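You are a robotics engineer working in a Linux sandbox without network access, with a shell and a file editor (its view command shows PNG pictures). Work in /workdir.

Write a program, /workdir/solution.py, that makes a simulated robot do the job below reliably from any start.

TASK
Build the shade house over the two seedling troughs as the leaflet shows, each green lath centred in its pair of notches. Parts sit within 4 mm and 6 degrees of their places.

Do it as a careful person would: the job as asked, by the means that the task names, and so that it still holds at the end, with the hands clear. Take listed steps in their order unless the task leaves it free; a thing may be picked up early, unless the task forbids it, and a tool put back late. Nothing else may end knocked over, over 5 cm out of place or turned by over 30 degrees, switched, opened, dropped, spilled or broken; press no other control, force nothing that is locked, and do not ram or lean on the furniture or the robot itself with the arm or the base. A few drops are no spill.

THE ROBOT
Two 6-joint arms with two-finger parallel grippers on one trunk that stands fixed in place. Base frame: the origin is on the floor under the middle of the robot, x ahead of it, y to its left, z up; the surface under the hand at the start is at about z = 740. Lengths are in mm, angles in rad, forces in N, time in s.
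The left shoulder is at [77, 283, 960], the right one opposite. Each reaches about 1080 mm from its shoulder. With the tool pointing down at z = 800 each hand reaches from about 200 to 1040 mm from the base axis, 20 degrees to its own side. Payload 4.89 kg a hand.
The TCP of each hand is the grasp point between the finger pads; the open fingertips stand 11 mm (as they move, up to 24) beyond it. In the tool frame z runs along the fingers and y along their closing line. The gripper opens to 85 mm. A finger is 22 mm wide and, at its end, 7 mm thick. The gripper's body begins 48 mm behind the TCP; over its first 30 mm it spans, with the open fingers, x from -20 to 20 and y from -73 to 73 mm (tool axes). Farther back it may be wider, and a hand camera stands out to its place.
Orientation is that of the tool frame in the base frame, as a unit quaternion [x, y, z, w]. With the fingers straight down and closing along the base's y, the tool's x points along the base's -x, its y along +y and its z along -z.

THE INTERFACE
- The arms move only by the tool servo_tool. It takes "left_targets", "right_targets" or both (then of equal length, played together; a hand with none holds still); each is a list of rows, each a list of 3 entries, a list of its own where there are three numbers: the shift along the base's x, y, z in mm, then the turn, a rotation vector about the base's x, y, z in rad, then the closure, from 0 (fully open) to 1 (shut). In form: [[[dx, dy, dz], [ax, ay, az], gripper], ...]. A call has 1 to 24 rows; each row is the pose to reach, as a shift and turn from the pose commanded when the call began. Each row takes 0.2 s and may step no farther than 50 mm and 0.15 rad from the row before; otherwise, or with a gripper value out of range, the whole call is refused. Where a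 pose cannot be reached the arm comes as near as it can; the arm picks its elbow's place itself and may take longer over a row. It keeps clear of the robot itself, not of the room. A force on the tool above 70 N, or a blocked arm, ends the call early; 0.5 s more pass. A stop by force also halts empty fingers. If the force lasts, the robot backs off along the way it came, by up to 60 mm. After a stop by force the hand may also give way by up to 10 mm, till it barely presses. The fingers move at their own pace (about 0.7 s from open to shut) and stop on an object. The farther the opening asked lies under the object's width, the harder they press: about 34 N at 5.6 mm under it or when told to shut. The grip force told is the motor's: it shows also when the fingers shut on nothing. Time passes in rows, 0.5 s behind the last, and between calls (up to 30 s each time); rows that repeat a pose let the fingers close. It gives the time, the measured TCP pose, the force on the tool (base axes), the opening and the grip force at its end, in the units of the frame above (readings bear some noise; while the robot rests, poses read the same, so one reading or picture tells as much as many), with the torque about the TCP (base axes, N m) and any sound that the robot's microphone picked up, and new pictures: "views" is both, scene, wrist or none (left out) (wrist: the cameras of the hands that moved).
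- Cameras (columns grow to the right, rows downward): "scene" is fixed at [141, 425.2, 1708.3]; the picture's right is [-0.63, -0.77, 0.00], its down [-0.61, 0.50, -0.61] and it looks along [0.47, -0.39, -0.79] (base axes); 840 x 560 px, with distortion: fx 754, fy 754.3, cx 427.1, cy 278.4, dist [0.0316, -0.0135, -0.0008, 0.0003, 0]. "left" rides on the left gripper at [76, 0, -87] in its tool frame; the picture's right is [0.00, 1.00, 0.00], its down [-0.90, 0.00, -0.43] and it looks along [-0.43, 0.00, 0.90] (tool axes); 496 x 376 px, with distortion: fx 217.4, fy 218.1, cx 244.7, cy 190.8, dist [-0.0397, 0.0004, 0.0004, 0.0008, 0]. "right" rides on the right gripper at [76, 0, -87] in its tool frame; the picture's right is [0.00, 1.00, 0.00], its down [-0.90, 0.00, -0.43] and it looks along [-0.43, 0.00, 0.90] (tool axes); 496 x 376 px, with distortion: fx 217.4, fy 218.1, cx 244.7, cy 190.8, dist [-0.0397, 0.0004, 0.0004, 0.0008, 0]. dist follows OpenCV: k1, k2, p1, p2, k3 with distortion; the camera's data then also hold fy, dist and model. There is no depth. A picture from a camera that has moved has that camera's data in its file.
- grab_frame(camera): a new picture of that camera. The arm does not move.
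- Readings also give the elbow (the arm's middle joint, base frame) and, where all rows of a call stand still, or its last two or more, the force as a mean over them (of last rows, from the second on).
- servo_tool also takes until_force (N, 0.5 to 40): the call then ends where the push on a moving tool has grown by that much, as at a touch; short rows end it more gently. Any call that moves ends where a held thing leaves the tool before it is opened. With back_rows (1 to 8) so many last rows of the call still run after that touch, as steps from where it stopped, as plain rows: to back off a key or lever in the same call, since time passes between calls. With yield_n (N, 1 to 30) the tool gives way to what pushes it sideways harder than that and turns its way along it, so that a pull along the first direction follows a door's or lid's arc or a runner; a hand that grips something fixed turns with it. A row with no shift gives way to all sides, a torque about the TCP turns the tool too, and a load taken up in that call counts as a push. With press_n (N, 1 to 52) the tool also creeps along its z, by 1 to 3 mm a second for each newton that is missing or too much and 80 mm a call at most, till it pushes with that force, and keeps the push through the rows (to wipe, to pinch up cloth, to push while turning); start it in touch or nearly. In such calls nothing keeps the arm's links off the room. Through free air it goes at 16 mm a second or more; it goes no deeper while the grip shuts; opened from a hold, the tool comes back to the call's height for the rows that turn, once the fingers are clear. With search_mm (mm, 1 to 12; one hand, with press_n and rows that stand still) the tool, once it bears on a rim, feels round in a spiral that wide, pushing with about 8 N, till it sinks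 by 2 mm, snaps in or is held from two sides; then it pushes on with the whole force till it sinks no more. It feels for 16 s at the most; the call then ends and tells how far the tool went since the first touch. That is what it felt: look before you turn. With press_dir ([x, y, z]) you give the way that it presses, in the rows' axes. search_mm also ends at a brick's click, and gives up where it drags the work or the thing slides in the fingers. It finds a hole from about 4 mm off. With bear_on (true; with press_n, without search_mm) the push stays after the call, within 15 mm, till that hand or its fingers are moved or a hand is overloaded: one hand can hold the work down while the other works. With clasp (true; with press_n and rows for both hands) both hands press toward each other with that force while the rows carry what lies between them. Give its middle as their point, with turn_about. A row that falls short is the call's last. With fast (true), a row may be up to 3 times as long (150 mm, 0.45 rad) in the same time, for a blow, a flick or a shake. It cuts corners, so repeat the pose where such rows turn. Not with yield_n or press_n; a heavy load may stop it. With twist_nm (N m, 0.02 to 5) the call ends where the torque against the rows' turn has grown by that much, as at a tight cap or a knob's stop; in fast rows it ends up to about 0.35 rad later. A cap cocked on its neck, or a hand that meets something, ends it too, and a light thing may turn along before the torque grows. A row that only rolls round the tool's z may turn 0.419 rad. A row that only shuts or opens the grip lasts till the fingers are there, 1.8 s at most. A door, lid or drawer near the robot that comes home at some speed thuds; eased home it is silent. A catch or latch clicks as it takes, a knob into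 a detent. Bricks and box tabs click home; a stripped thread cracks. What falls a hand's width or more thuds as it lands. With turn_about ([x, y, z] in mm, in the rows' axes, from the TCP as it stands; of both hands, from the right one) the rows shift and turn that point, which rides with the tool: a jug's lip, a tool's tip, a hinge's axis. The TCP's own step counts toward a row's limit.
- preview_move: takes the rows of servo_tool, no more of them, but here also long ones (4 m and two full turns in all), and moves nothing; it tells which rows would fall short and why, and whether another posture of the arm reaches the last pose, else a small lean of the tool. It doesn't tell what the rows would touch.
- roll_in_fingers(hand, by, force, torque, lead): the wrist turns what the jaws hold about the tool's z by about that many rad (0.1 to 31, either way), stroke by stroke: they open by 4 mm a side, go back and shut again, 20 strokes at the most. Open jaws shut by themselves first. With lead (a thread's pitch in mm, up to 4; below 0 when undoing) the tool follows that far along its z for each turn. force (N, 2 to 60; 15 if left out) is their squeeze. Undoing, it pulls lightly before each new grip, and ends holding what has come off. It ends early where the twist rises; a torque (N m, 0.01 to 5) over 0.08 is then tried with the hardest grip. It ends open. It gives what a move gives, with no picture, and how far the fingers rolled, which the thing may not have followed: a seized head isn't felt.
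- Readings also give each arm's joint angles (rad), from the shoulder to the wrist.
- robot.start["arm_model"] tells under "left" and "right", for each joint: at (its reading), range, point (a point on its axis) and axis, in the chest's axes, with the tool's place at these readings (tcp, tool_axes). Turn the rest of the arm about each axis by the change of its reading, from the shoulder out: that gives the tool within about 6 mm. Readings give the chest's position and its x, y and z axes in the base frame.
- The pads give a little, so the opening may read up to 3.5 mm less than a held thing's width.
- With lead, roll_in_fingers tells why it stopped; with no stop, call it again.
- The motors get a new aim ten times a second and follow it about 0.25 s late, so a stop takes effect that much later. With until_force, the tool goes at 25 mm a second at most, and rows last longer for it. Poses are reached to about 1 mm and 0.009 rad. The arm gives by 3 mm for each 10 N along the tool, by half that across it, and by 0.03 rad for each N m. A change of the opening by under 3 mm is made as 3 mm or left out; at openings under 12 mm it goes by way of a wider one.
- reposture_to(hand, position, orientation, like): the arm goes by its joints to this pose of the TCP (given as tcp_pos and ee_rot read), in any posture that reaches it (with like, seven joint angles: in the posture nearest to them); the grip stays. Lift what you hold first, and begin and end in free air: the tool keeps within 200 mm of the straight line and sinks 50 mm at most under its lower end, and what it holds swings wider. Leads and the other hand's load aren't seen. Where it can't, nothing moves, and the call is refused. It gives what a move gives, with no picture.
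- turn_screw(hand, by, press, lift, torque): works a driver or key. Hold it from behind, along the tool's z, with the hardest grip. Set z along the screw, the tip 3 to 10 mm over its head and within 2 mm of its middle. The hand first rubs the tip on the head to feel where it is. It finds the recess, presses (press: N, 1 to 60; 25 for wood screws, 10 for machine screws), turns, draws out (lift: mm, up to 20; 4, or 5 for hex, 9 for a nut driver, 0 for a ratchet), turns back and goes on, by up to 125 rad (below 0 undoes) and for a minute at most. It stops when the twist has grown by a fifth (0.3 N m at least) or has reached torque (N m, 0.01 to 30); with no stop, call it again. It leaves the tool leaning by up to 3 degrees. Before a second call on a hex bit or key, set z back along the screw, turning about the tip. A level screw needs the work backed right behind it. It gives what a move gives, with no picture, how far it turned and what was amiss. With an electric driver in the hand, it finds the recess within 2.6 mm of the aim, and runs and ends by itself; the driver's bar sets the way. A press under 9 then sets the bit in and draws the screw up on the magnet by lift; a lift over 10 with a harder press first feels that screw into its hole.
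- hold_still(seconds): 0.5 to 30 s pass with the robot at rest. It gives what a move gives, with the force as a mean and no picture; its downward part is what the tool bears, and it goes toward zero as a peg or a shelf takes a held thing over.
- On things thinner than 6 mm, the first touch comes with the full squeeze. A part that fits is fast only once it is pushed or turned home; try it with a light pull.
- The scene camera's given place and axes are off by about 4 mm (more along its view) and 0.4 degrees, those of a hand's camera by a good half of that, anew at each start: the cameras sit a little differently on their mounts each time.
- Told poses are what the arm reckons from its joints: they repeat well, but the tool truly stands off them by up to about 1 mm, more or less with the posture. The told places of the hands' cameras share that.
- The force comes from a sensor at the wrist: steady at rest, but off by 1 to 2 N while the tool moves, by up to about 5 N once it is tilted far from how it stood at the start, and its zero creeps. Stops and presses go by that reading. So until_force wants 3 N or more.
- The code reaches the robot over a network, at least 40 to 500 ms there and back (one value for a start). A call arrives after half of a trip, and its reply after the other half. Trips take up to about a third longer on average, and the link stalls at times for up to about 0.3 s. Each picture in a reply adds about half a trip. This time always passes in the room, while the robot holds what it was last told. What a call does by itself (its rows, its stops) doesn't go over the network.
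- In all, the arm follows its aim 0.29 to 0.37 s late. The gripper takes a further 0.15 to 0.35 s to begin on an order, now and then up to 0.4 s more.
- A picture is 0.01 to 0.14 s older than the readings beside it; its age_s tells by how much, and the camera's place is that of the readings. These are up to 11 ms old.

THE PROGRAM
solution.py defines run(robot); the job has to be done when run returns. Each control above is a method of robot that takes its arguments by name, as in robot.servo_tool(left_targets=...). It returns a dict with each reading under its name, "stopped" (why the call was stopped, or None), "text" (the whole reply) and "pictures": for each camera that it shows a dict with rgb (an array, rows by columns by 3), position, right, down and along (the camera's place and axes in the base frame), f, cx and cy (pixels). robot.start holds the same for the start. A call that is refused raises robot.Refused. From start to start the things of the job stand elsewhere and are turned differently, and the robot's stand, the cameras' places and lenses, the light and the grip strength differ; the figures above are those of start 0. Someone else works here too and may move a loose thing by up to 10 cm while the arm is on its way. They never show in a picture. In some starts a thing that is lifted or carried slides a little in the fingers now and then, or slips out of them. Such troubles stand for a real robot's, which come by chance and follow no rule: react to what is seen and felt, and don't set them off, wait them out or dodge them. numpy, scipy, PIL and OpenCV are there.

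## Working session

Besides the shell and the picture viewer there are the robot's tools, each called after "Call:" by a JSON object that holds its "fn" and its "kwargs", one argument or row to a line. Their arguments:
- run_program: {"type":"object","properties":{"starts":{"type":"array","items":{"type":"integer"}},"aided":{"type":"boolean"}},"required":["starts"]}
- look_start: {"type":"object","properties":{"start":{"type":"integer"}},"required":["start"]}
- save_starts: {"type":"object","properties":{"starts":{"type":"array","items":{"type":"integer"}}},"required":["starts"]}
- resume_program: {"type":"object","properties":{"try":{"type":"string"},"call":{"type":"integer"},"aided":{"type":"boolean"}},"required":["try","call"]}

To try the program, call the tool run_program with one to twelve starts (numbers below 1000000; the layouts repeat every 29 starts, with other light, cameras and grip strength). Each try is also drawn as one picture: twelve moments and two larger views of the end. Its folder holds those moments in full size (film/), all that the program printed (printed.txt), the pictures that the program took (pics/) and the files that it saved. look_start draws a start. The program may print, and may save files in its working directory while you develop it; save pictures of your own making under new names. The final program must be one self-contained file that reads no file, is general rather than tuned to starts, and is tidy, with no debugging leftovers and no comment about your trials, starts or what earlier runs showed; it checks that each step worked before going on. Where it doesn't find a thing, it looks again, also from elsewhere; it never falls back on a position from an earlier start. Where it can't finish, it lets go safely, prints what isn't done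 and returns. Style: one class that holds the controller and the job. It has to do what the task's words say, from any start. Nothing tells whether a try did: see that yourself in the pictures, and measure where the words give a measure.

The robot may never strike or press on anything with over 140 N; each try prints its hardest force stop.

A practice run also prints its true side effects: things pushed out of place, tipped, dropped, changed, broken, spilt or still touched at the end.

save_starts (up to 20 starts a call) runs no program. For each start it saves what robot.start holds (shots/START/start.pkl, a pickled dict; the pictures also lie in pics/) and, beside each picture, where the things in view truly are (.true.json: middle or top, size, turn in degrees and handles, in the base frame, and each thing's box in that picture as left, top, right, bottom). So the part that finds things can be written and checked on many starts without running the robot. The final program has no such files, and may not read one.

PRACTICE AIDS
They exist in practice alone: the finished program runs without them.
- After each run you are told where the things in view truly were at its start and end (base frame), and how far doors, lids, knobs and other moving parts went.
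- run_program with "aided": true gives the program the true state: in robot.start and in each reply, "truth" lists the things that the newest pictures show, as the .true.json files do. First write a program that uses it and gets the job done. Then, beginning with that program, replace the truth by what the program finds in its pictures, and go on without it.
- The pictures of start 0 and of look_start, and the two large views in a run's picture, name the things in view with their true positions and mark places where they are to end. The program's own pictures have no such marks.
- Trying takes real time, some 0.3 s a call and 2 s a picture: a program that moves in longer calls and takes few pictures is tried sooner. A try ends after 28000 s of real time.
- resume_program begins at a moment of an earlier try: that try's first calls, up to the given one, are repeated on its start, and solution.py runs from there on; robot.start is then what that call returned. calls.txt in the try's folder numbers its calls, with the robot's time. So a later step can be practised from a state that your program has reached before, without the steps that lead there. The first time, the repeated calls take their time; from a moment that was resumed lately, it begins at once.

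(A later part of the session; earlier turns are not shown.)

Call:
{"fn": "run_program", "kwargs": {
  "starts": [118,133,129,120,127,124,130,137],
  "aided": true
}}

```text
start 118: the program ran to its end; ended at 820 s after 518 calls; force stops 0; side effects: none; picture: runs/011_start118/film.png
truly, at the start (base frame, mm): seedling trough middle [528.0, 448.0, 772.0], turned 40.0 degrees; seedling trough middle [598.0, 305.0, 772.0], turned -14.0 degrees; round post middle [725.0, 438.0, 825.0], turned -90.0 degrees; round post middle [725.0, 378.0, 825.0], turned -90.0 degrees; round post middle [725.0, 318.0, 825.0], turned -90.0 degrees; round post middle [725.0, 258.0, 825.0], turned -90.0 degrees; notched beam middle [549.0, 48.0, 761.0], turned -90.0 degrees; notched beam middle [441.0, 87.0, 751.0], turned -93.0 degrees; green lath middle [645.0, -132.0, 757.0], turned -90.0 degrees; green lath middle [645.0, -176.0, 757.0], turned -90.0 degrees; green lath middle [645.0, -220.0, 757.0], turned -90.0 degrees; green lath middle [645.0, -264.0, 757.0], turned -90.0 degrees; green lath middle [645.0, -308.0, 757.0], turned -90.0 degrees; green lath middle [656.0, -354.0, 757.0], turned -90.0 degrees; shade house floor middle [680.0, 48.0, 762.0], turned -90.0 degrees; black potting board middle [625.0, 48.0, 755.0], turned -90.0 degrees
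truly, at the end (base frame, mm): seedling trough middle [642.0, 48.0, 789.0], turned -90.0 degrees; seedling trough middle [718.0, 48.0, 786.0], turned -90.0 degrees; round post middle [751.0, 170.0, 827.0], turned -120.0 degrees; round post middle [610.0, 170.0, 827.0], turned -108.0 degrees; round post middle [610.0, -74.0, 827.0], turned -119.0 degrees; round post middle [750.0, -74.0, 827.0], turned -120.0 degrees; notched beam middle [750.0, 49.0, 891.0], turned -90.0 degrees; notched beam middle [610.0, 49.0, 891.0], turned 90.0 degrees; green lath middle [645.0, -132.0, 757.0], turned -90.0 degrees; green lath middle [681.0, 141.0, 899.0], turned -90.0 degrees; green lath middle [680.0, -6.0, 899.0], turned -90.0 degrees; green lath middle [680.0, 67.0, 899.0], turned -90.0 degrees; green lath middle [680.0, 104.0, 899.0], turned -90.0 degrees; green lath middle [680.0, 30.0, 899.0], turned -90.0 degrees; shade house floor middle [680.0, 48.0, 762.0], turned -90.0 degrees; black potting board middle [625.0, 48.0, 755.0], turned -90.0 degrees
Trying again: something has been moved
Trying again: something has been moved
Trying again: something has been moved
Trying again: something has been moved
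Trying again: something has been moved
Trying again: something has been moved
Trying again: the seat of a lath is out of the arm's reach
lution.py", line 1347, in run
    b.run()
    ~~~~~^^
  File "solution.py", line 1295, in run
    self.build()
    ~~~~~~~~~~^^
  File "solution.py", line 1281, in build
    self.search(hand)
    ~~~~~~~~~~~^^^^^^
  File "solution.py", line 878, in search
    self.check_things(views)
    ~~~~~~~~~~~~~~~~~^^^^^^^
  File "solution.py", line 912, in check_things
    found = self.fit(self.house(), views, (1.5, 1.5, 0.5, 0.01, 0.01, 0.3))
  File "solution.py", line 583, in fit
    total, hand = np.zeros(12), views[0].hand
                                ~~~~~^^^
IndexError: list index out of range

start 133: the program ran to its end; ended at 668 s after 415 calls; force stops 0; side effects: none; picture: runs/011_start133/film.png
truly, at the start (base frame, mm): seedling trough middle [502.0, 359.0, 772.0], turned -165.0 degrees; seedling trough middle [723.0, 253.0, 772.0], turned 86.0 degrees; round post middle [675.0, 338.0, 825.0], turned -90.0 degrees; round post middle [675.0, 278.0, 825.0], turned -90.0 degrees; round post middle [675.0, 218.0, 825.0], turned -90.0 degrees; round post middle [675.0, 158.0, 825.0], turned -90.0 degrees; notched beam middle [499.0, -52.0, 761.0], turned -90.0 degrees; notched beam middle [431.0, 9.0, 761.0], turned -81.0 degrees; green lath middle [595.0, -232.0, 757.0], turned -90.0 degrees; green lath middle [595.0, -276.0, 757.0], turned -90.0 degrees; green lath middle [595.0, -320.0, 757.0], turned -90.0 degrees; green lath middle [595.0, -364.0, 757.0], turned -90.0 degrees; green lath middle [595.0, -408.0, 757.0], turned -90.0 degrees; green lath middle [696.0, -500.0, 748.0], turned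 95.0 degrees; shade house floor middle [630.0, -52.0, 762.0], turned -90.0 degrees; black potting board middle [575.0, -52.0, 755.0], turned -90.0 degrees
truly, at the end (base frame, mm): seedling trough middle [668.0, -52.0, 786.0], turned 90.0 degrees; seedling trough middle [592.0, -52.0, 786.0], turned -90.0 degrees; round post middle [560.0, -174.0, 827.0], turned -135.0 degrees; round post middle [700.0, 70.0, 827.0], turned -106.0 degrees; round post middle [560.0, 70.0, 827.0], turned -96.0 degrees; round post middle [700.0, -174.0, 827.0], turned -121.0 degrees; notched beam middle [560.0, -52.0, 891.0], turned -90.0 degrees; notched beam middle [701.0, -51.0, 891.0], turned -90.0 degrees; green lath middle [630.0, -107.0, 899.0], turned -90.0 degrees; green lath middle [630.0, 41.0, 899.0], turned -90.0 degrees; green lath middle [629.0, 4.0, 899.0], turned -90.0 degrees; green lath middle [629.0, -33.0, 899.0], turned -90.0 degrees; green lath middle [630.0, -70.0, 899.0], turned -90.0 degrees; green lath middle [630.0, -143.0, 899.0], turned -90.0 degrees
Trying again: something has been moved
Trying again: a lath slipped out of the fingers
The shade house is built.

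start 129: the program ran to its end; ended at 601 s after 317 calls; force stops 0; side effects: none; picture: runs/011_start129/film.png
truly, at the start (base frame, mm): seedling trough middle [524.0, 323.0, 772.0], turned 26.0 degrees; seedling trough middle [733.0, 424.0, 772.0], turned -89.0 degrees; round post middle [675.0, 438.0, 825.0], turned -90.0 degrees; round post middle [675.0, 378.0, 825.0], turned -90.0 degrees; round post middle [675.0, 318.0, 825.0], turned -90.0 degrees; round post middle [675.0, 258.0, 825.0], turned -90.0 degrees; notched beam middle [499.0, 48.0, 761.0], turned -90.0 degrees; notched beam middle [428.0, 64.0, 761.0], turned 89.0 degrees; green lath middle [642.0, -140.0, 757.0], turned -93.0 degrees; green lath middle [595.0, -176.0, 757.0], turned -90.0 degrees; green lath middle [636.0, -214.0, 757.0], turned -93.0 degrees; green lath middle [595.0, -264.0, 757.0], turned -90.0 degrees; green lath middle [595.0, -308.0, 757.0], turned -90.0 degrees; green lath middle [595.0, -352.0, 757.0], turned -90.0 degrees; shade house floor middle [630.0, 48.0, 762.0], turned -90.0 degrees; black potting board middle [575.0, 48.0, 755.0], turned -90.0 degrees
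truly, at the end (base frame, mm): seedling trough middle [668.0, 48.0, 786.0], turned -90.0 degrees; seedling trough middle [592.0, 48.0, 786.0], turned 90.0 degrees; round post middle [700.0, -74.0, 827.0], turned -135.0 degrees; round post middle [560.0, 170.0, 827.0], turned -106.0 degrees; round post middle [560.0, -74.0, 827.0], turned -119.0 degrees; round post middle [700.0, 170.0, 827.0], turned -105.0 degrees; notched beam middle [560.0, 49.0, 891.0], turned -90.0 degrees; notched beam middle [700.0, 48.0, 891.0], turned 90.0 degrees; green lath middle [630.0, 30.0, 899.0], turned -90.0 degrees; green lath middle [630.0, -44.0, 899.0], turned -90.0 degrees; green lath middle [630.0, -7.0, 899.0], turned -90.0 degrees; green lath middle [630.0, 141.0, 899.0], turned -90.0 degrees; green lath middle [630.0, 103.0, 899.0], turned -90.0 degrees; green lath middle [630.0, 67.0, 899.0], turned -90.0 degrees
The shade house is built.

start 120: the program ran to its end; ended at 394 s after 215 calls; force stops 0; side effects: none; picture: runs/011_start120/film.png
truly, at the start (base frame, mm): seedling trough middle [393.0, 325.0, 772.0], turned 60.0 degrees; seedling trough middle [710.0, 365.0, 768.0], turned 116.0 degrees; round post middle [625.0, 438.0, 825.0], turned -90.0 degrees; round post middle [625.0, 378.0, 825.0], turned -90.0 degrees; round post middle [625.0, 318.0, 825.0], turned -90.0 degrees; round post middle [625.0, 258.0, 825.0], turned -90.0 degrees; notched beam middle [449.0, 48.0, 761.0], turned -90.0 degrees; notched beam middle [396.0, 48.0, 761.0], turned -90.0 degrees; green lath middle [545.0, -132.0, 757.0], turned -90.0 degrees; green lath middle [545.0, -176.0, 757.0], turned -90.0 degrees; green lath middle [545.0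, -220.0, 757.0], turned -90.0 degrees; green lath middle [545.0, -264.0, 757.0], turned -90.0 degrees; green lath middle [545.0, -308.0, 757.0], turned -90.0 degrees; green lath middle [545.0, -352.0, 757.0], turned -90.0 degrees; shade house leaflet middle [803.0, 40.0, 873.0], turned -90.0 degrees; shade house floor middle [580.0, 48.0, 762.0], turned -90.0 degrees
truly, at the end (base frame, mm): seedling trough middle [618.0, 48.0, 786.0], turned -90.0 degrees; seedling trough middle [542.0, 48.0, 786.0], turned 90.0 degrees; round post middle [650.0, -74.0, 827.0], turned -135.0 degrees; round post middle [477.0, 211.0, 761.0], turned -9.0 degrees; round post middle [510.0, -74.0, 827.0], turned -120.0 degrees; round post middle [650.0, 170.0, 827.0], turned -105.0 degrees; notched beam middle [449.0, 48.0, 761.0], turned -90.0 degrees; notched beam middle [396.0, 48.0, 761.0], turned -90.0 degrees; green lath middle [545.0, -132.0, 757.0], turned -90.0 degrees; green lath middle [545.0, -176.0, 757.0], turned -90.0 degrees; green lath middle [545.0, -220.0, 757.0], turned -90.0 degrees; green lath middle [545.0, -264.0, 757.0], turned -90.0 degrees; green lath middle [545.0, -308.0, 757.0], turned -90.0 degrees; green lath middle [545.0, -352.0, 757.0], turned -90.0 degrees
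Trying again: a post slipped out of the fingers
Trying again: something has been moved
Stopping: a post is not to be found
Not done: 1 x post, 2 x beam, 6 x lath

start 127: the program ran to its end; ended at 185 s after 94 calls; force stops 0; side effects: none; picture: runs/011_start127/film.png
truly, at the start (base frame, mm): seedling trough middle [617.0, 321.0, 772.0], turned -124.0 degrees; seedling trough middle [897.0, 326.0, 769.0], turned -74.0 degrees; round post middle [825.0, 388.0, 825.0], turned -90.0 degrees; round post middle [825.0, 328.0, 825.0], turned -90.0 degrees; round post middle [825.0, 268.0, 825.0], turned -90.0 degrees; round post middle [825.0, 208.0, 825.0], turned -90.0 degrees; notched beam middle [649.0, -2.0, 761.0], turned -90.0 degrees; notched beam middle [604.0, 45.0, 761.0], turned 92.0 degrees; green lath middle [745.0, -182.0, 757.0], turned -90.0 degrees; green lath middle [745.0, -226.0, 757.0], turned -90.0 degrees; green lath middle [745.0, -270.0, 757.0], turned -90.0 degrees; green lath middle [745.0, -314.0, 757.0], turned -90.0 degrees; green lath middle [772.0, -361.0, 757.0], turned -84.0 degrees; green lath middle [745.0, -402.0, 757.0], turned -90.0 degrees; black potting board middle [725.0, -2.0, 755.0], turned -90.0 degrees; shade house floor middle [780.0, -2.0, 762.0], turned -90.0 degrees
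truly, at the end (base frame, mm): seedling trough middle [818.0, -2.0, 786.0], turned 90.0 degrees; seedling trough middle [897.0, 326.0, 769.0], turned -74.0 degrees; round post middle [825.0, 388.0, 825.0], turned -90.0 degrees; round post middle [825.0, 328.0, 825.0], turned -90.0 degrees; round post middle [825.0, 268.0, 825.0], turned -90.0 degrees; round post middle [825.0, 208.0, 825.0], turned -90.0 degrees; notched beam middle [649.0, -2.0, 761.0], turned -90.0 degrees; notched beam middle [604.0, 45.0, 761.0], turned 92.0 degrees; green lath middle [745.0, -182.0, 757.0], turned -90.0 degrees; green lath middle [745.0, -226.0, 757.0], turned -90.0 degrees; green lath middle [745.0, -270.0, 757.0], turned -90.0 degrees; green lath middle [745.0, -314.0, 757.0], turned -90.0 degrees; green lath middle [772.0, -361.0, 757.0], turned -84.0 degrees; green lath middle [745.0, -402.0, 757.0], turned -90.0 degrees
Trying again: a trough slipped out of the fingers
Trying again: a trough is out of the arm's reach
Trying again: a trough is out of the arm's reach
Trying again: a trough is out of the arm's reach
Trying again: a trough is out of the arm's reach
Trying again: a trough is out of the arm's reach
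Trying again: a trough is out of the arm's reach
Trying again: a trough is out of the arm's reach
Trying again: a trough is out of the arm's reach
Trying again: a trough is out of the arm's reach
Trying again: a trough is out of the arm's reach
Trying again: a trough is out of the arm's reach
Trying again: a trough is out of the arm's reach
Trying again: a trough is out of the arm's reach
Trying again: a trough is out of the arm's reach
Trying again: a trough is out of the arm's reach
Trying again: a trough is out of the arm's reach
Trying again: a trough is out of the arm's reach
Trying again: a trough is out of the arm's reach
Trying again: a trough is out of the arm's reach
Trying again: a trough is out of the arm's reach
Stopping: too many attempts have failed
Not done: 1 x trough, 4 x post, 2 x beam, 6 x lath

start 124: the program ran to its end; ended at 451 s after 230 calls; force stops 0; side effects: none; picture: runs/011_start124/film.png
truly, at the start (base frame, mm): seedling trough middle [471.0, 496.0, 772.0], turned 60.0 degrees; seedling trough middle [606.0, 472.0, 772.0], turned -92.0 degrees; round post middle [675.0, 488.0, 825.0], turned -90.0 degrees; round post middle [675.0, 428.0, 825.0], turned -90.0 degrees; round post middle [675.0, 368.0, 825.0], turned -90.0 degrees; round post middle [675.0, 308.0, 825.0], turned -90.0 degrees; notched beam middle [499.0, 98.0, 761.0], turned -90.0 degrees; notched beam middle [446.0, 98.0, 761.0], turned -90.0 degrees; green lath middle [595.0, -82.0, 757.0], turned -90.0 degrees; green lath middle [595.0, -126.0, 757.0], turned -90.0 degrees; green lath middle [595.0, -170.0, 757.0], turned -90.0 degrees; green lath middle [721.0, -180.0, 757.0], turned 178.0 degrees; green lath middle [595.0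, -258.0, 757.0], turned -90.0 degrees; green lath middle [687.0, -338.0, 755.0], turned -100.0 degrees; shade house floor middle [630.0, 98.0, 762.0], turned -90.0 degrees; black potting board middle [575.0, 98.0, 755.0], turned -90.0 degrees
truly, at the end (base frame, mm): seedling trough middle [668.0, 98.0, 786.0], turned -90.0 degrees; seedling trough middle [592.0, 98.0, 786.0], turned 90.0 degrees; round post middle [700.0, 220.0, 827.0], turned -105.0 degrees; round post middle [700.0, -24.0, 827.0], turned -135.0 degrees; round post middle [560.0, -24.0, 827.0], turned -135.0 degrees; round post middle [822.0, 261.0, 749.0], turned -165.0 degrees; notched beam middle [499.0, 98.0, 761.0], turned -90.0 degrees; notched beam middle [446.0, 98.0, 761.0], turned -90.0 degrees; green lath middle [595.0, -82.0, 757.0], turned -90.0 degrees; green lath middle [595.0, -126.0, 757.0], turned -90.0 degrees; green lath middle [595.0, -170.0, 757.0], turned -90.0 degrees; green lath middle [721.0, -180.0, 757.0], turned 178.0 degrees; green lath middle [595.0, -258.0, 757.0], turned -90.0 degrees; green lath middle [687.0, -339.0, 755.0], turned -100.0 degrees
Trying again: a post slipped out of the fingers
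Trying again: something has been moved
Trying again: something has been moved
Trying again: the fingers did not close on a post
Trying again: there is no way to take a post
Trying again: there is no way to take a post
Trying again: there is no way to take a post
Trying again: there is no way to take a post
Trying again: there is no way to take a post
Trying again: there is no way to take a post
Trying again: there is no way to take a post
Trying again: there is no way to take a post
Trying again: there is no way to take a post
Trying again: there is no way to take a post
Trying again: there is no way to take a post
Trying again: there is no way to take a post
Trying again: there is no way to take a post
Trying again: there is no way to take a post
Trying again: there is no way to take a post
Trying again: there is no way to take a post
Trying again: there is no way to take a post
Stopping: too many attempts have failed
Not done: 1 x post, 2 x beam, 6 x lath

start 130: the program ran to its end; ended at 623 s after 382 calls; force stops 0; side effects: none; picture: runs/011_start130/film.png
truly, at the start (base frame, mm): seedling trough middle [650.0, 348.0, 772.0], turned -90.0 degrees; seedling trough middle [738.0, 294.0, 772.0], turned -106.0 degrees; round post middle [825.0, 438.0, 825.0], turned -90.0 degrees; round post middle [825.0, 378.0, 825.0], turned -90.0 degrees; round post middle [825.0, 318.0, 825.0], turned -90.0 degrees; round post middle [825.0, 258.0, 825.0], turned -90.0 degrees; notched beam middle [649.0, 48.0, 761.0], turned -90.0 degrees; notched beam middle [576.0, 252.0, 761.0], turned -82.0 degrees; green lath middle [745.0, -132.0, 757.0], turned -90.0 degrees; green lath middle [608.0, -173.0, 757.0], turned 175.0 degrees; green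 lath middle [745.0, -220.0, 757.0], turned -90.0 degrees; green lath middle [745.0, -264.0, 757.0], turned -90.0 degrees; green lath middle [745.0, -308.0, 757.0], turned -90.0 degrees; green lath middle [707.0, -378.0, 757.0], turned -68.0 degrees; black potting board middle [725.0, 48.0, 755.0], turned -90.0 degrees; shade house floor middle [780.0, 48.0, 762.0], turned -90.0 degrees
truly, at the end (base frame, mm): seedling trough middle [742.0, 48.0, 786.0], turned 90.0 degrees; seedling trough middle [818.0, 48.0, 786.0], turned 90.0 degrees; round post middle [850.0, -74.0, 827.0], turned -135.0 degrees; round post middle [710.0, 170.0, 827.0], turned -105.0 degrees; round post middle [710.0, -74.0, 827.0], turned -118.0 degrees; round post middle [850.0, 170.0, 827.0], turned -105.0 degrees; notched beam middle [850.0, 49.0, 891.0], turned -90.0 degrees; notched beam middle [710.0, 49.0, 891.0], turned -90.0 degrees; green lath middle [780.0, -43.0, 899.0], turned 90.0 degrees; green lath middle [780.0, 141.0, 899.0], turned -90.0 degrees; green lath middle [779.0, 30.0, 899.0], turned -90.0 degrees; green lath middle [780.0, 104.0, 899.0], turned -90.0 degrees; green lath middle [779.0, 67.0, 899.0], turned -90.0 degrees; green lath middle [779.0, -7.0, 899.0], turned -90.0 degrees
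Trying again: something has been moved
Trying again: a trough slipped out of the fingers
Trying again: a lath slipped out of the fingers
Trying again: a lath slipped out of the fingers
The shade house is built.

start 137: the program ran to its end; ended at 176 s after 105 calls; force stops 0; side effects: none; picture: runs/011_start137/film.png
truly, at the start (base frame, mm): seedling trough middle [606.0, 458.0, 772.0], turned -86.0 degrees; seedling trough middle [695.0, 455.0, 772.0], turned 68.0 degrees; round post middle [775.0, 488.0, 825.0], turned -90.0 degrees; round post middle [775.0, 428.0, 825.0], turned -90.0 degrees; round post middle [775.0, 368.0, 825.0], turned -90.0 degrees; round post middle [775.0, 308.0, 825.0], turned -90.0 degrees; notched beam middle [599.0, 98.0, 761.0], turned -90.0 degrees; notched beam middle [524.0, 412.0, 761.0], turned -94.0 degrees; green lath middle [527.0, -145.0, 757.0], turned 170.0 degrees; green lath middle [695.0, -126.0, 757.0], turned -90.0 degrees; green lath middle [695.0, -170.0, 757.0], turned -90.0 degrees; green lath middle [695.0, -214.0, 757.0], turned -90.0 degrees; green lath middle [695.0, -258.0, 757.0], turned -90.0 degrees; green lath middle [593.0, -298.0, 757.0], turned 93.0 degrees; shade house floor middle [730.0, 98.0, 762.0], turned -90.0 degrees; black potting board middle [675.0, 98.0, 755.0], turned -90.0 degrees
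truly, at the end (base frame, mm): seedling trough middle [606.0, 458.0, 772.0], turned -86.0 degrees; seedling trough middle [695.0, 455.0, 772.0], turned 68.0 degrees; round post middle [775.0, 488.0, 825.0], turned -90.0 degrees; round post middle [775.0, 428.0, 825.0], turned -90.0 degrees; round post middle [775.0, 368.0, 825.0], turned -90.0 degrees; round post middle [775.0, 308.0, 825.0], turned -90.0 degrees; notched beam middle [599.0, 98.0, 761.0], turned -90.0 degrees; notched beam middle [524.0, 412.0, 761.0], turned -94.0 degrees; green lath middle [527.0, -145.0, 757.0], turned 170.0 degrees; green lath middle [695.0, -126.0, 757.0], turned -90.0 degrees; green lath middle [695.0, -170.0, 757.0], turned -90.0 degrees; green lath middle [695.0, -214.0, 757.0], turned -90.0 degrees; green lath middle [695.0, -258.0, 757.0], turned -90.0 degrees; green lath middle [593.0, -298.0, 757.0], turned 93.0 degrees
Stopping: a leaflet is not to be found
Not done: 2 x trough, 4 x post, 2 x beam, 6 x lath
```

```bash
cd /workdir && ls -la . dev dev/src runs 2>/dev/null | head -120 && wc -l dev/src/*.py
```

```text
.:
total 108
drwxr-xr-x  8 agent agent  4096 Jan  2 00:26 .
drwxr-xr-x 22 root  root   4096 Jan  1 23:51 ..
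drwxr-xr-x  3 agent agent  4096 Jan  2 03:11 dev
drwxr-xr-x  2 agent agent  4096 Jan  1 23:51 pics
drwxr-xr-x 35 agent agent  4096 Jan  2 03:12 runs
drwxr-xr-x 34 agent agent  4096 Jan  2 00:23 shots
-rw-r--r--  1 agent agent 74645 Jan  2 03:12 solution.py
drwxr-xr-x  3 agent agent  4096 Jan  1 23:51 start0
drwxr-xr-x  2 agent agent  4096 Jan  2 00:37 v

dev:
total 160
drwxr-xr-x 3 agent agent 4096 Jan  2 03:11 .
drwxr-xr-x 8 agent agent 4096 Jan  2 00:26 ..
-rw-r--r-- 1 agent agent 2413 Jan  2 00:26 base0.py
-rw-r--r-- 1 agent agent  263 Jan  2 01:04 build.py
-rw-r--r-- 1 agent agent  723 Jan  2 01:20 calls.py
-rw-r--r-- 1 agent agent 1941 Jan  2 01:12 col.py
-rw-r--r-- 1 agent agent  517 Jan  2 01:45 dev_run.py
-rw-r--r-- 1 agent agent 1857 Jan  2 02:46 drop_run.py
-rw-r--r-- 1 agent agent 1698 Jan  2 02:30 events.py
-rw-r--r-- 1 agent agent 1004 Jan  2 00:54 layouts.py
-rw-r--r-- 1 agent agent  823 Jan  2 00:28 m1.py
-rw-r--r-- 1 agent agent  707 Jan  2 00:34 m2.py
-rw-r--r-- 1 agent agent 1362 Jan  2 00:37 m3.py
-rw-r--r-- 1 agent agent  699 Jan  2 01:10 rec.py
-rw-r--r-- 1 agent agent 1261 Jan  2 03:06 replay.py
-rw-r--r-- 1 agent agent  569 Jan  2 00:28 sheet.py
-rw-r--r-- 1 agent agent 2249 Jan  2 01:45 sim.py
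drwxr-xr-x 2 agent agent 4096 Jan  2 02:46 src
-rw-r--r-- 1 agent agent  961 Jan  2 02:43 stats.py
-rw-r--r-- 1 agent agent  215 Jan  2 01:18 survey_run.py
-rw-r--r-- 1 agent agent 3079 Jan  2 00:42 t1.py
-rw-r--r-- 1 agent agent 1212 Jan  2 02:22 t10.py
-rw-r--r-- 1 agent agent  988 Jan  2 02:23 t11.py
-rw-r--r-- 1 agent agent  329 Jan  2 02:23 t12.py
-rw-r--r-- 1 agent agent 2525 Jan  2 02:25 t13.py
-rw-r--r-- 1 agent agent 1482 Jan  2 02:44 t14.py
-rw-r--r-- 1 agent agent  443 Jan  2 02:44 t15.py
-rw-r--r-- 1 agent agent  270 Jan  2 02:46 t16.py
-rw-r--r-- 1 agent agent  407 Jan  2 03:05 t17.py
-rw-r--r-- 1 agent agent 1035 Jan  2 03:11 t18.py
-rw-r--r-- 1 agent agent 2348 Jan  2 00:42 t2.py
-rw-r--r-- 1 agent agent  771 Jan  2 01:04 t3.py
-rw-r--r-- 1 agent agent  441 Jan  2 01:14 t4.py
-rw-r--r-- 1 agent agent  598 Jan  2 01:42 t5.py
-rw-r--r-- 1 agent agent  929 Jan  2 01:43 t6.py
-rw-r--r-- 1 agent agent  294 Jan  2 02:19 t7.py
-rw-r--r-- 1 agent agent  690 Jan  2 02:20 t8.py
-rw-r--r-- 1 agent agent  845 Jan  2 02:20 t9.py
-rw-r--r-- 1 agent agent 1904 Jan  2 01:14 util.py
-rw-r--r-- 1 agent agent  824 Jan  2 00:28 vis0.py

dev/src:
total 96
drwxr-xr-x 2 agent agent  4096 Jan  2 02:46 .
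drwxr-xr-x 3 agent agent  4096 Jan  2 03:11 ..
-rw-r--r-- 1 agent agent  5372 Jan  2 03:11 10_head.py
-rw-r--r-- 1 agent agent  9323 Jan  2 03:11 20_arm.py
-rw-r--r-- 1 agent agent 19159 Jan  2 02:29 30_vision.py
-rw-r--r-- 1 agent agent 17604 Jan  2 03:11 40_find.py
-rw-r--r-- 1 agent agent  9550 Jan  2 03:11 50_plan.py
-rw-r--r-- 1 agent agent 12417 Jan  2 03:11 60_job.py

runs:
total 140
drwxr-xr-x 35 agent agent 4096 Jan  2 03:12 .
drwxr-xr-x  8 agent agent 4096 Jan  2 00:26 ..
drwxr-xr-x  3 agent agent 4096 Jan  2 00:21 002_start1
drwxr-xr-x  4 agent agent 4096 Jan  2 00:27 004_start0
drwxr-xr-x  4 agent agent 4096 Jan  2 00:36 005_start0
drwxr-xr-x  4 agent agent 4096 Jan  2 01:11 006_start11
drwxr-xr-x  4 agent agent 4096 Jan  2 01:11 006_start13
drwxr-xr-x  4 agent agent 4096 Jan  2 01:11 006_start17
drwxr-xr-x  4 agent agent 4096 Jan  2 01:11 006_start2
drwxr-xr-x  4 agent agent 4096 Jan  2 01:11 006_start20
drwxr-xr-x  4 agent agent 4096 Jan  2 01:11 006_start21
drwxr-xr-x  4 agent agent 4096 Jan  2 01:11 006_start4
drwxr-xr-x  4 agent agent 4096 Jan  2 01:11 006_start8
drwxr-xr-x  4 agent agent 4096 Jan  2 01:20 007_start31
drwxr-xr-x  4 agent agent 4096 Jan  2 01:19 007_start37
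drwxr-xr-x  4 agent agent 4096 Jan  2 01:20 007_start40
drwxr-xr-x  4 agent agent 4096 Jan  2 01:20 007_start46
drwxr-xr-x  4 agent agent 4096 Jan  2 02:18 008_start0
drwxr-xr-x  4 agent agent 4096 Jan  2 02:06 008_start3
drwxr-xr-x  4 agent agent 4096 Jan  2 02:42 009_start102
drwxr-xr-x  4 agent agent 4096 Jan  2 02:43 009_start103
drwxr-xr-x  4 agent agent 4096 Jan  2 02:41 009_start105
drwxr-xr-x  4 agent agent 4096 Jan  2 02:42 009_start3
drwxr-xr-x  4 agent agent 4096 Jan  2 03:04 010_start106
drwxr-xr-x  4 agent agent 4096 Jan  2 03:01 010_start107
drwxr-xr-x  4 agent agent 4096 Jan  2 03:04 010_start109
drwxr-xr-x  4 agent agent 4096 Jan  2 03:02 010_start110
drwxr-xr-x  4 agent agent 4096 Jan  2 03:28 011_start118
drwxr-xr-x  4 agent agent 4096 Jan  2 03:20 011_start120
drwxr-xr-x  4 agent agent 4096 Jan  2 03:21 011_start124
drwxr-xr-x  4 agent agent 4096 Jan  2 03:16 011_start127
drwxr-xr-x  4 agent agent 4096 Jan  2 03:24 011_start129
drwxr-xr-x  4 agent agent 4096 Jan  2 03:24 011_start130
drwxr-xr-x  4 agent agent 4096 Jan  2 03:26 011_start133
drwxr-xr-x  4 agent agent 4096 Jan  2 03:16 011_start137
  152 dev/src/10_head.py
  170 dev/src/20_arm.py
  316 dev/src/30_vision.py
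  300 dev/src/40_find.py
  149 dev/src/50_plan.py
  228 dev/src/60_job.py
 1315 total
```

```bash
cd /workdir && cat dev/src/10_head.py dev/src/20_arm.py
```

```text
"""Builds the shade house: troughs, posts, beams and laths, in the leaflet's order.

Lengths are in mm. Poses are 4x4 matrices in the base frame. A part's own frame has its
origin in the part's middle, x along its length and z out of its upper face.
"""
import itertools
from types import SimpleNamespace as Record

import cv2
import numpy as np
from scipy.spatial.transform import Rotation

SIDE = {"left": 1, "right": -1}
UPPER_ARM, FOREARM, WRIST_OFFSET, WRIST_LINK, HAND_LENGTH = 425.0, 392.0, 134.0, 100.0, 242.0
CAMERA = (76.0, 0.0, -87.0)
OPEN, RELEASE, HOVER, LIFT = 85.0, 5.5, 65.0, 30.0
TABLE_Z, BOARD = 740.0, 12.0
SIZE = {
    "board": (860.0, 320.0, BOARD),
    "rack": (220.0, 30.0, 18.0),
    "leaflet": (420.0, 297.0, 2.0),
    "floor": (280.0, 176.0, 20.0),
    "trough": (160.0, 40.0, 30.0),
    "post": (138.0, 18.0, 18.0),
    "beam": (280.0, 22.0, 18.0),
    "lath": (200.0, 16.0, 11.0),
}
HOLE_X, HOLE_Y, RECESS_Y = 122.0, 70.0, 38.0
RECESS_DEPTH, NOTCH_DEPTH, PLANT_HEIGHT = 6.0, 6.0, 10.0
TENON, TENON_RADIUS, CHAMFER = 14.0, 5.0, 2.0
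SEAT_DEPTH = {"trough": RECESS_DEPTH, "post": TENON, "beam": TENON, "lath": NOTCH_DEPTH}
NOTCHES = (np.arange(6) - 2.5) * 220 / 6
RACK_ON_BOARD = (-300.0, 100.0, 15.0)
RACK_HOLES = (-90.0, -30.0, 30.0, 90.0)
LEAFLET_LEAN = 62.0
# Each kind's colour as log(red / green), log(blue / green) and how far it may stray.
COLOUR = {
    "board": (0.02, 0.0, 0.07),
    "leaflet": (0.02, -0.04, 0.07),
    "rack": (0.12, -0.25, 0.10),
    "floor": (0.29, -0.27, 0.07),
    "trough": (0.19, 0.12, 0.11),
    "post": (0.20, -0.37, 0.07),
    "beam": (0.30, -0.29, 0.07),
    "lath": (-0.28, -0.32, 0.11),
}
# Colour casts of a camera to try, in the same terms, until it has seen the floor.
CASTS = ((0.0, 0.0), (-0.15, 0.1), (0.15, -0.1), (-0.1, -0.1), (0.1, 0.1))
# The table top about the middle of the work; walls stand behind it and beside it.
TABLE_X, TABLE_Y, CELL = (-270.0, 430.0), (-680.0, 680.0), 2.5
UP = np.array([0.0, 0.0, 1.0])
TOOL_DOWN = np.diag([-1.0, 1.0, -1.0, 1.0])


def frame(at=(0, 0, 0), turn=(0, 0, 0)):
    """The pose with this origin and this rotation vector."""
    pose = np.eye(4)
    pose[:3, :3] = cv2.Rodrigues(np.array(turn, float))[0]
    pose[:3, 3] = at
    return pose


def spin(axis, degrees):
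    return frame(turn=np.eye(3)["xyz".index(axis)] * np.radians(degrees))


def inverse(pose):
    result = np.eye(4)
    result[:3, :3] = pose[:3, :3].T
    result[:3, 3] = -pose[:3, 3] @ pose[:3, :3]
    return result


def carry(pose, points):
    return points @ pose[:3, :3].T + pose[:3, 3]


def turn_of(pose):
    return Rotation.from_matrix(pose[:3, :3]).as_rotvec()


def length(vectors):
    return np.linalg.norm(vectors, axis=-1)


def unit(vectors):
    return vectors / np.maximum(length(vectors), 1e-9)[..., None]


def raised(pose, height):
    return frame((0, 0, height)) @ pose


def apart(first, second):
    """The distance in mm and the angle in degrees between two poses."""
    return length(first[:3, 3] - second[:3, 3]), np.degrees(length(turn_of(first @ inverse(second))))


def tool_at(place, yaw=0.0, pitch=0.0):
    """The tool pointing down, pitched toward its camera's side and then turned about the vertical."""
    return frame(place) @ spin("z", yaw) @ spin("y", pitch) @ TOOL_DOWN


def rectangle(x0, x1, y0, y1):
    return [(x0, y0), (x1, y0), (x1, y1), (x0, y1)]


def circle(centre, radius, sides=16):
    """Corners, anticlockwise, of a polygon whose sides touch the circle."""
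    angles = np.arange(sides) * 2 * np.pi / sides
    return np.add(centre, np.c_[np.cos(angles), np.sin(angles)] * radius / np.cos(np.pi / sides))


# The turns that leave a part looking the same.
SYMMETRIES = {
    "trough": [spin("z", 0), spin("z", 180)],
    "post": [spin("y", end) @ spin("x", roll) for end in (0, 180) for roll in range(0, 360, 15)],
    "beam": [spin("z", 0), spin("z", 180)],
    "lath": [spin("z", turn) @ spin("x", roll) for turn in (0, 180) for roll in (0, 180)],
}


class Setback(Exception):
    """A step went wrong in a way that another attempt may mend; the text says how."""


class Stuck(Exception):
    """The job can't go on; the text says why."""


class ShadeHouseBuilder:
    """Finds the parts with the hand cameras, plans the grips and builds the house."""

    def __init__(self, robot):
        self.robot = robot
        self.outlines = {kind: self.build_outline(kind) for kind in SIZE}
        self.hand_shapes, self.grip_tables = {}, {}
        counts = {"trough": 2, "post": 4, "beam": 2, "lath": 6}
        self.parts = [Record(kind=kind, pose=None, seat=None, last_place=(650.0, 0.0))
                      for kind in SIZE for _ in range(counts.get(kind, 1))]
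        self.board, self.rack, self.leaflet, self.floor = self.parts[:4]
        self.middle = np.array([650.0, 0.0, TABLE_Z])
        self.seats = []
        self.bumps = 0
        self.hands = {}
        for name, side in SIDE.items():
            base = np.add(robot.start["chest position"], robot.start["arm_model"][name]["point"][0])
            self.hands[name] = Record(name=name, side=side, base=base, opening=OPEN, load=None, grip=None,
                                      width=0.0, parked=False, mounts=[], mount=None, camera_fix=np.eye(4),
                                      cast=(0.0, 0.0), tries=0)
        self.take_readings(robot.start)

    # ---------------------------------------------------------- reach and room

    @staticmethod
    def posture(hand, tools):
        """Where the arm lies for these tool poses, and how awkward that is (inf: out of reach)."""
        tools = np.array(tools).reshape(-1, 4, 4)
        along = tools[:, :3, 2]
        wrist = tools[:, :3, 3] - HAND_LENGTH * along
        away = (wrist - hand.base)[:, :2]
        heading = np.arctan2(away[:, 1], away[:, 0]) + hand.side * np.arcsin(np.minimum(WRIST_OFFSET / length(away), 1))
        axis = np.c_[-np.sin(heading), np.cos(heading), 0 * heading]
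        link = np.cross(along, axis)
        bend, link = length(link), unit(link)
        knuckle = wrist - WRIST_LINK * link
        reach = knuckle + hand.side * WRIST_OFFSET * axis - hand.base
        stretch = length(reach)
        forward = (stretch ** 2 + UPPER_ARM ** 2 - FOREARM ** 2) / (2 * stretch)
        rise = np.sqrt(np.maximum(UPPER_ARM ** 2 - forward ** 2, 0))
        elbow = unit(reach) * forward[:, None] + np.cross(unit(reach), axis) * rise[:, None]
        roll = np.arctan2(np.sum(np.cross(link, tools[:, :3, 0]) * along, 1), -np.sum(link * tools[:, :3, 0], 1))
        across = -np.minimum(hand.side * tools[:, 1, 3], hand.side * wrist[:, 1])
        effort = (np.maximum(stretch - 740, 0) / 35) ** 2 + 0.1 * roll ** 2 + np.maximum(across, 0) / 300
        effort[(stretch > 806) | (stretch < 190) | (bend < 0.45) | (np.abs(roll) > 2.9) | (across > 300)] = np.inf
        joints = [wrist, knuckle] + [hand.base + reach + share * (elbow - reach) for share in (0, 0.25, 0.5)]
        return Record(effort=effort, yaw=heading + roll, joints=np.vstack(joints))

    def robot_spheres(self, hand, tools, gap):
        """Spheres (x, y, z, radius) that cover the hand, wrist and forearm at all these tool poses."""
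        shape, joints = self.hand_spheres(gap), self.posture(hand, tools).joints
        return np.vstack([self.swept(shape, tools), np.c_[joints, np.full(len(joints), 62.0)]])

    @staticmethod
    def swept(spheres, poses):
        return np.vstack([np.c_[carry(pose, spheres[:, :3]), spheres[:, 3]] for pose in poses])

    @staticmethod
    def part_spheres(kind):
        x, y, z = np.array(SIZE[kind]) / 2
        radius = min(y, z, 9.0)
        steps = [np.linspace(radius - half, half - radius, min(int(np.ceil(2 * half / radius)) - 1, 36)) for half in (x, y, z)]
        return np.array([(*place, radius) for place in itertools.product(*steps)])

    def clearance(self, spheres, things, enough=40.0):
        """The least distance from the spheres to the table, the walls and the things, up to enough."""
        low, high = spheres[:, :3] - spheres[:, 3:], spheres[:, :3] + spheres[:, 3:]
        least = min(enough, *(low.min(0) - self.middle)[1:] - (TABLE_Y[0], 0),
                    *(TABLE_X[1], TABLE_Y[1]) - (high.max(0) - self.middle)[:2])
        for pose, half, radius in itertools.chain(*map(self.solids, things)):
            extent = np.abs(pose[:3, :3]) @ half + radius + max(least, 0)
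            near = spheres[np.all((low < pose[:3, 3] + extent) & (high > pose[:3, 3] - extent), 1)]
            if len(near):
                beyond = np.abs(carry(inverse(pose), near[:, :3])) - half
                distance = length(np.maximum(beyond, 0)) + np.minimum(beyond.max(1), 0)
                least = min(least, np.min(distance - near[:, 3]) - radius)
        return least

    def between(self, hand, start, goal, stride=45.0):
        """Even steps from start to goal, turning the way round that the wrist allows."""
        ends = []
        for pose, near in zip((start, goal), self.posture(hand, [start, goal]).yaw):
            lean = unit(np.cross(pose[:3, 2], UP)) * np.arccos(np.clip(-pose[2, 2], -1, 1))
            level = frame(turn=-lean) @ pose @ TOOL_DOWN
            yaw = near + (np.arctan2(level[1, 0], level[0, 0]) - near + np.pi) % (2 * np.pi) - np.pi
            ends.append(np.r_[pose[:3, 3], lean, yaw])
        change = ends[1] - ends[0]
        count = int(max(length(change[:3]) / stride, (length(change[3:6]) + abs(change[6])) / 0.11)) + 1
        steps = np.linspace(*ends, count + 1)[1:]
        return [frame(step[:3], step[3:6]) @ frame(turn=step[6] * UP) @ TOOL_DOWN for step in steps]

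    def route(self, hand, start, goal, gap, load=None, grip=None):
        """Corners of the lowest free way up, across and down to the goal; None if there is none."""
        things = [thing for thing in self.things() if thing is not load]

        def free(first, second, margin):
            tools = [first] + self.between(hand, first, second, 15.0)
            if first is not second and not np.isfinite(self.posture(hand, tools).effort[1:]).all():
                return False
            spheres = self.robot_spheres(hand, tools, gap)
            if load is not None and margin > 0:
                spheres = np.vstack([spheres, self.swept(self.part_spheres(load.kind), np.array(tools) @ inverse(grip))])
            return self.clearance(spheres, things, margin + 1) >= margin

        for top in np.arange(min(start[2, 3], goal[2, 3]), 1160, 15.0):
            first, last = (raised(pose, max(top - pose[2, 3], 0)) for pose in (start, goal))
            if not (free(first, first, 14.0) and free(last, last, 14.0)):
                continue
            steps = self.between(hand, first, last)
            detours = [[frame((-back, 0, 0)) @ steps[len(steps) // 2]] for back in (100, 200)] if top > 950 else []
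            for via in [[]] + detours:
                corners = [first] + via + [last]
                if all(free(a, b, 14.0) for a, b in zip(corners, corners[1:])):
                    return corners + [goal] if free(start, first, -1.0) and free(last, goal, -1.0) else None
        return None

    # ------------------------------------------------------------------ moving

    def take_readings(self, reply):
        for name, hand in self.hands.items():
            hand.tool = frame(reply[name + "_tcp_pos"], Rotation.from_quat(reply[name + "_ee_rot"]).as_rotvec())
            hand.gap = reply[name + "_finger_gap"]
            if hand.load is not None:
                hand.load.pose = hand.tool @ inverse(hand.grip)

    def play(self, hand, tools, **options):
        """Sends the tool through these poses and tells whether it was stopped on the way."""
        closure = float(np.clip(1 - hand.opening / OPEN, 0, 1))
        for first in range(0, len(tools), 24):
            rows = [[(tool[:3, 3] - hand.tool[:3, 3]).tolist(), turn_of(tool @ inverse(hand.tool)).tolist(), closure]
                    for tool in tools[first:first + 24]]
            reply = self.robot.servo_tool(**{hand.name + "_targets": rows}, **options)
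            self.take_readings(reply)
            if reply["stopped"] and "force on the tool changed" not in reply["stopped"]:
                self.note("STOP", reply["stopped"])
            self.check_load(hand)
            if reply["stopped"]:
                return True
        return False

    def check_load(self, hand):
        """Notices when the fingers have lost what they held."""
        if hand.load is not None and hand.gap < hand.width - 5:
            part, hand.load = hand.load, None
            self.lose(part)
            raise Setback(f"a {part.kind} slipped out of the fingers")

    def glide(self, hand, goal, stride=45.0):
        """Goes straight to the goal through free air, and back again if it meets something."""
        start = hand.tool
        if self.play(hand, self.between(hand, start, goal, stride)):
            self.bumps += 1
            self.play(hand, self.between(hand, hand.tool, start, 20.0))
            raise (Stuck if self.bumps > 3 else Setback)("the arm was stopped on its way")

    def feel(self, hand, goal, force, stride=2.5):
        """Creeps to the goal and tells whether the tool touched something first."""
        return self.play(hand, self.between(hand, hand.tool, goal, stride), until_force=force)

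    def set_opening(self, hand, opening):
        if opening != hand.opening:
            hand.opening = opening
            self.play(hand, [hand.tool] * 3)

    def travel(self, hand, goal):
        """Goes round everything to the goal and tells whether it got there."""
        for other in self.hands.values():
            if other is not hand and not other.parked:
                self.park(other)
        hand.parked = False
        return self.follow_route(hand, goal)

    def follow_route(self, hand, goal):
        for _ in range(2):
            corners = self.route(hand, hand.tool, goal, max(hand.gap, hand.opening), hand.load, hand.grip)
            if corners is None:
                return False
            for corner in corners:
                if max(apart(hand.tool, corner)) > (1.5 if corner is goal else 6):
                    self.glide(hand, corner)
            if max(apart(hand.tool, goal)) < 3:
                return True
        return False

    def park(self, hand):
        """Takes the hand up and aside, out of the other arm's way."""
        aside = tool_at((400, 400 * hand.side, 1060))
        if not self.follow_route(hand, aside):
            self.glide(hand, raised(hand.tool, max(40, 1040 - hand.tool[2, 3])), 15.0)
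            self.follow_route(hand, aside)
        hand.parked = True
```

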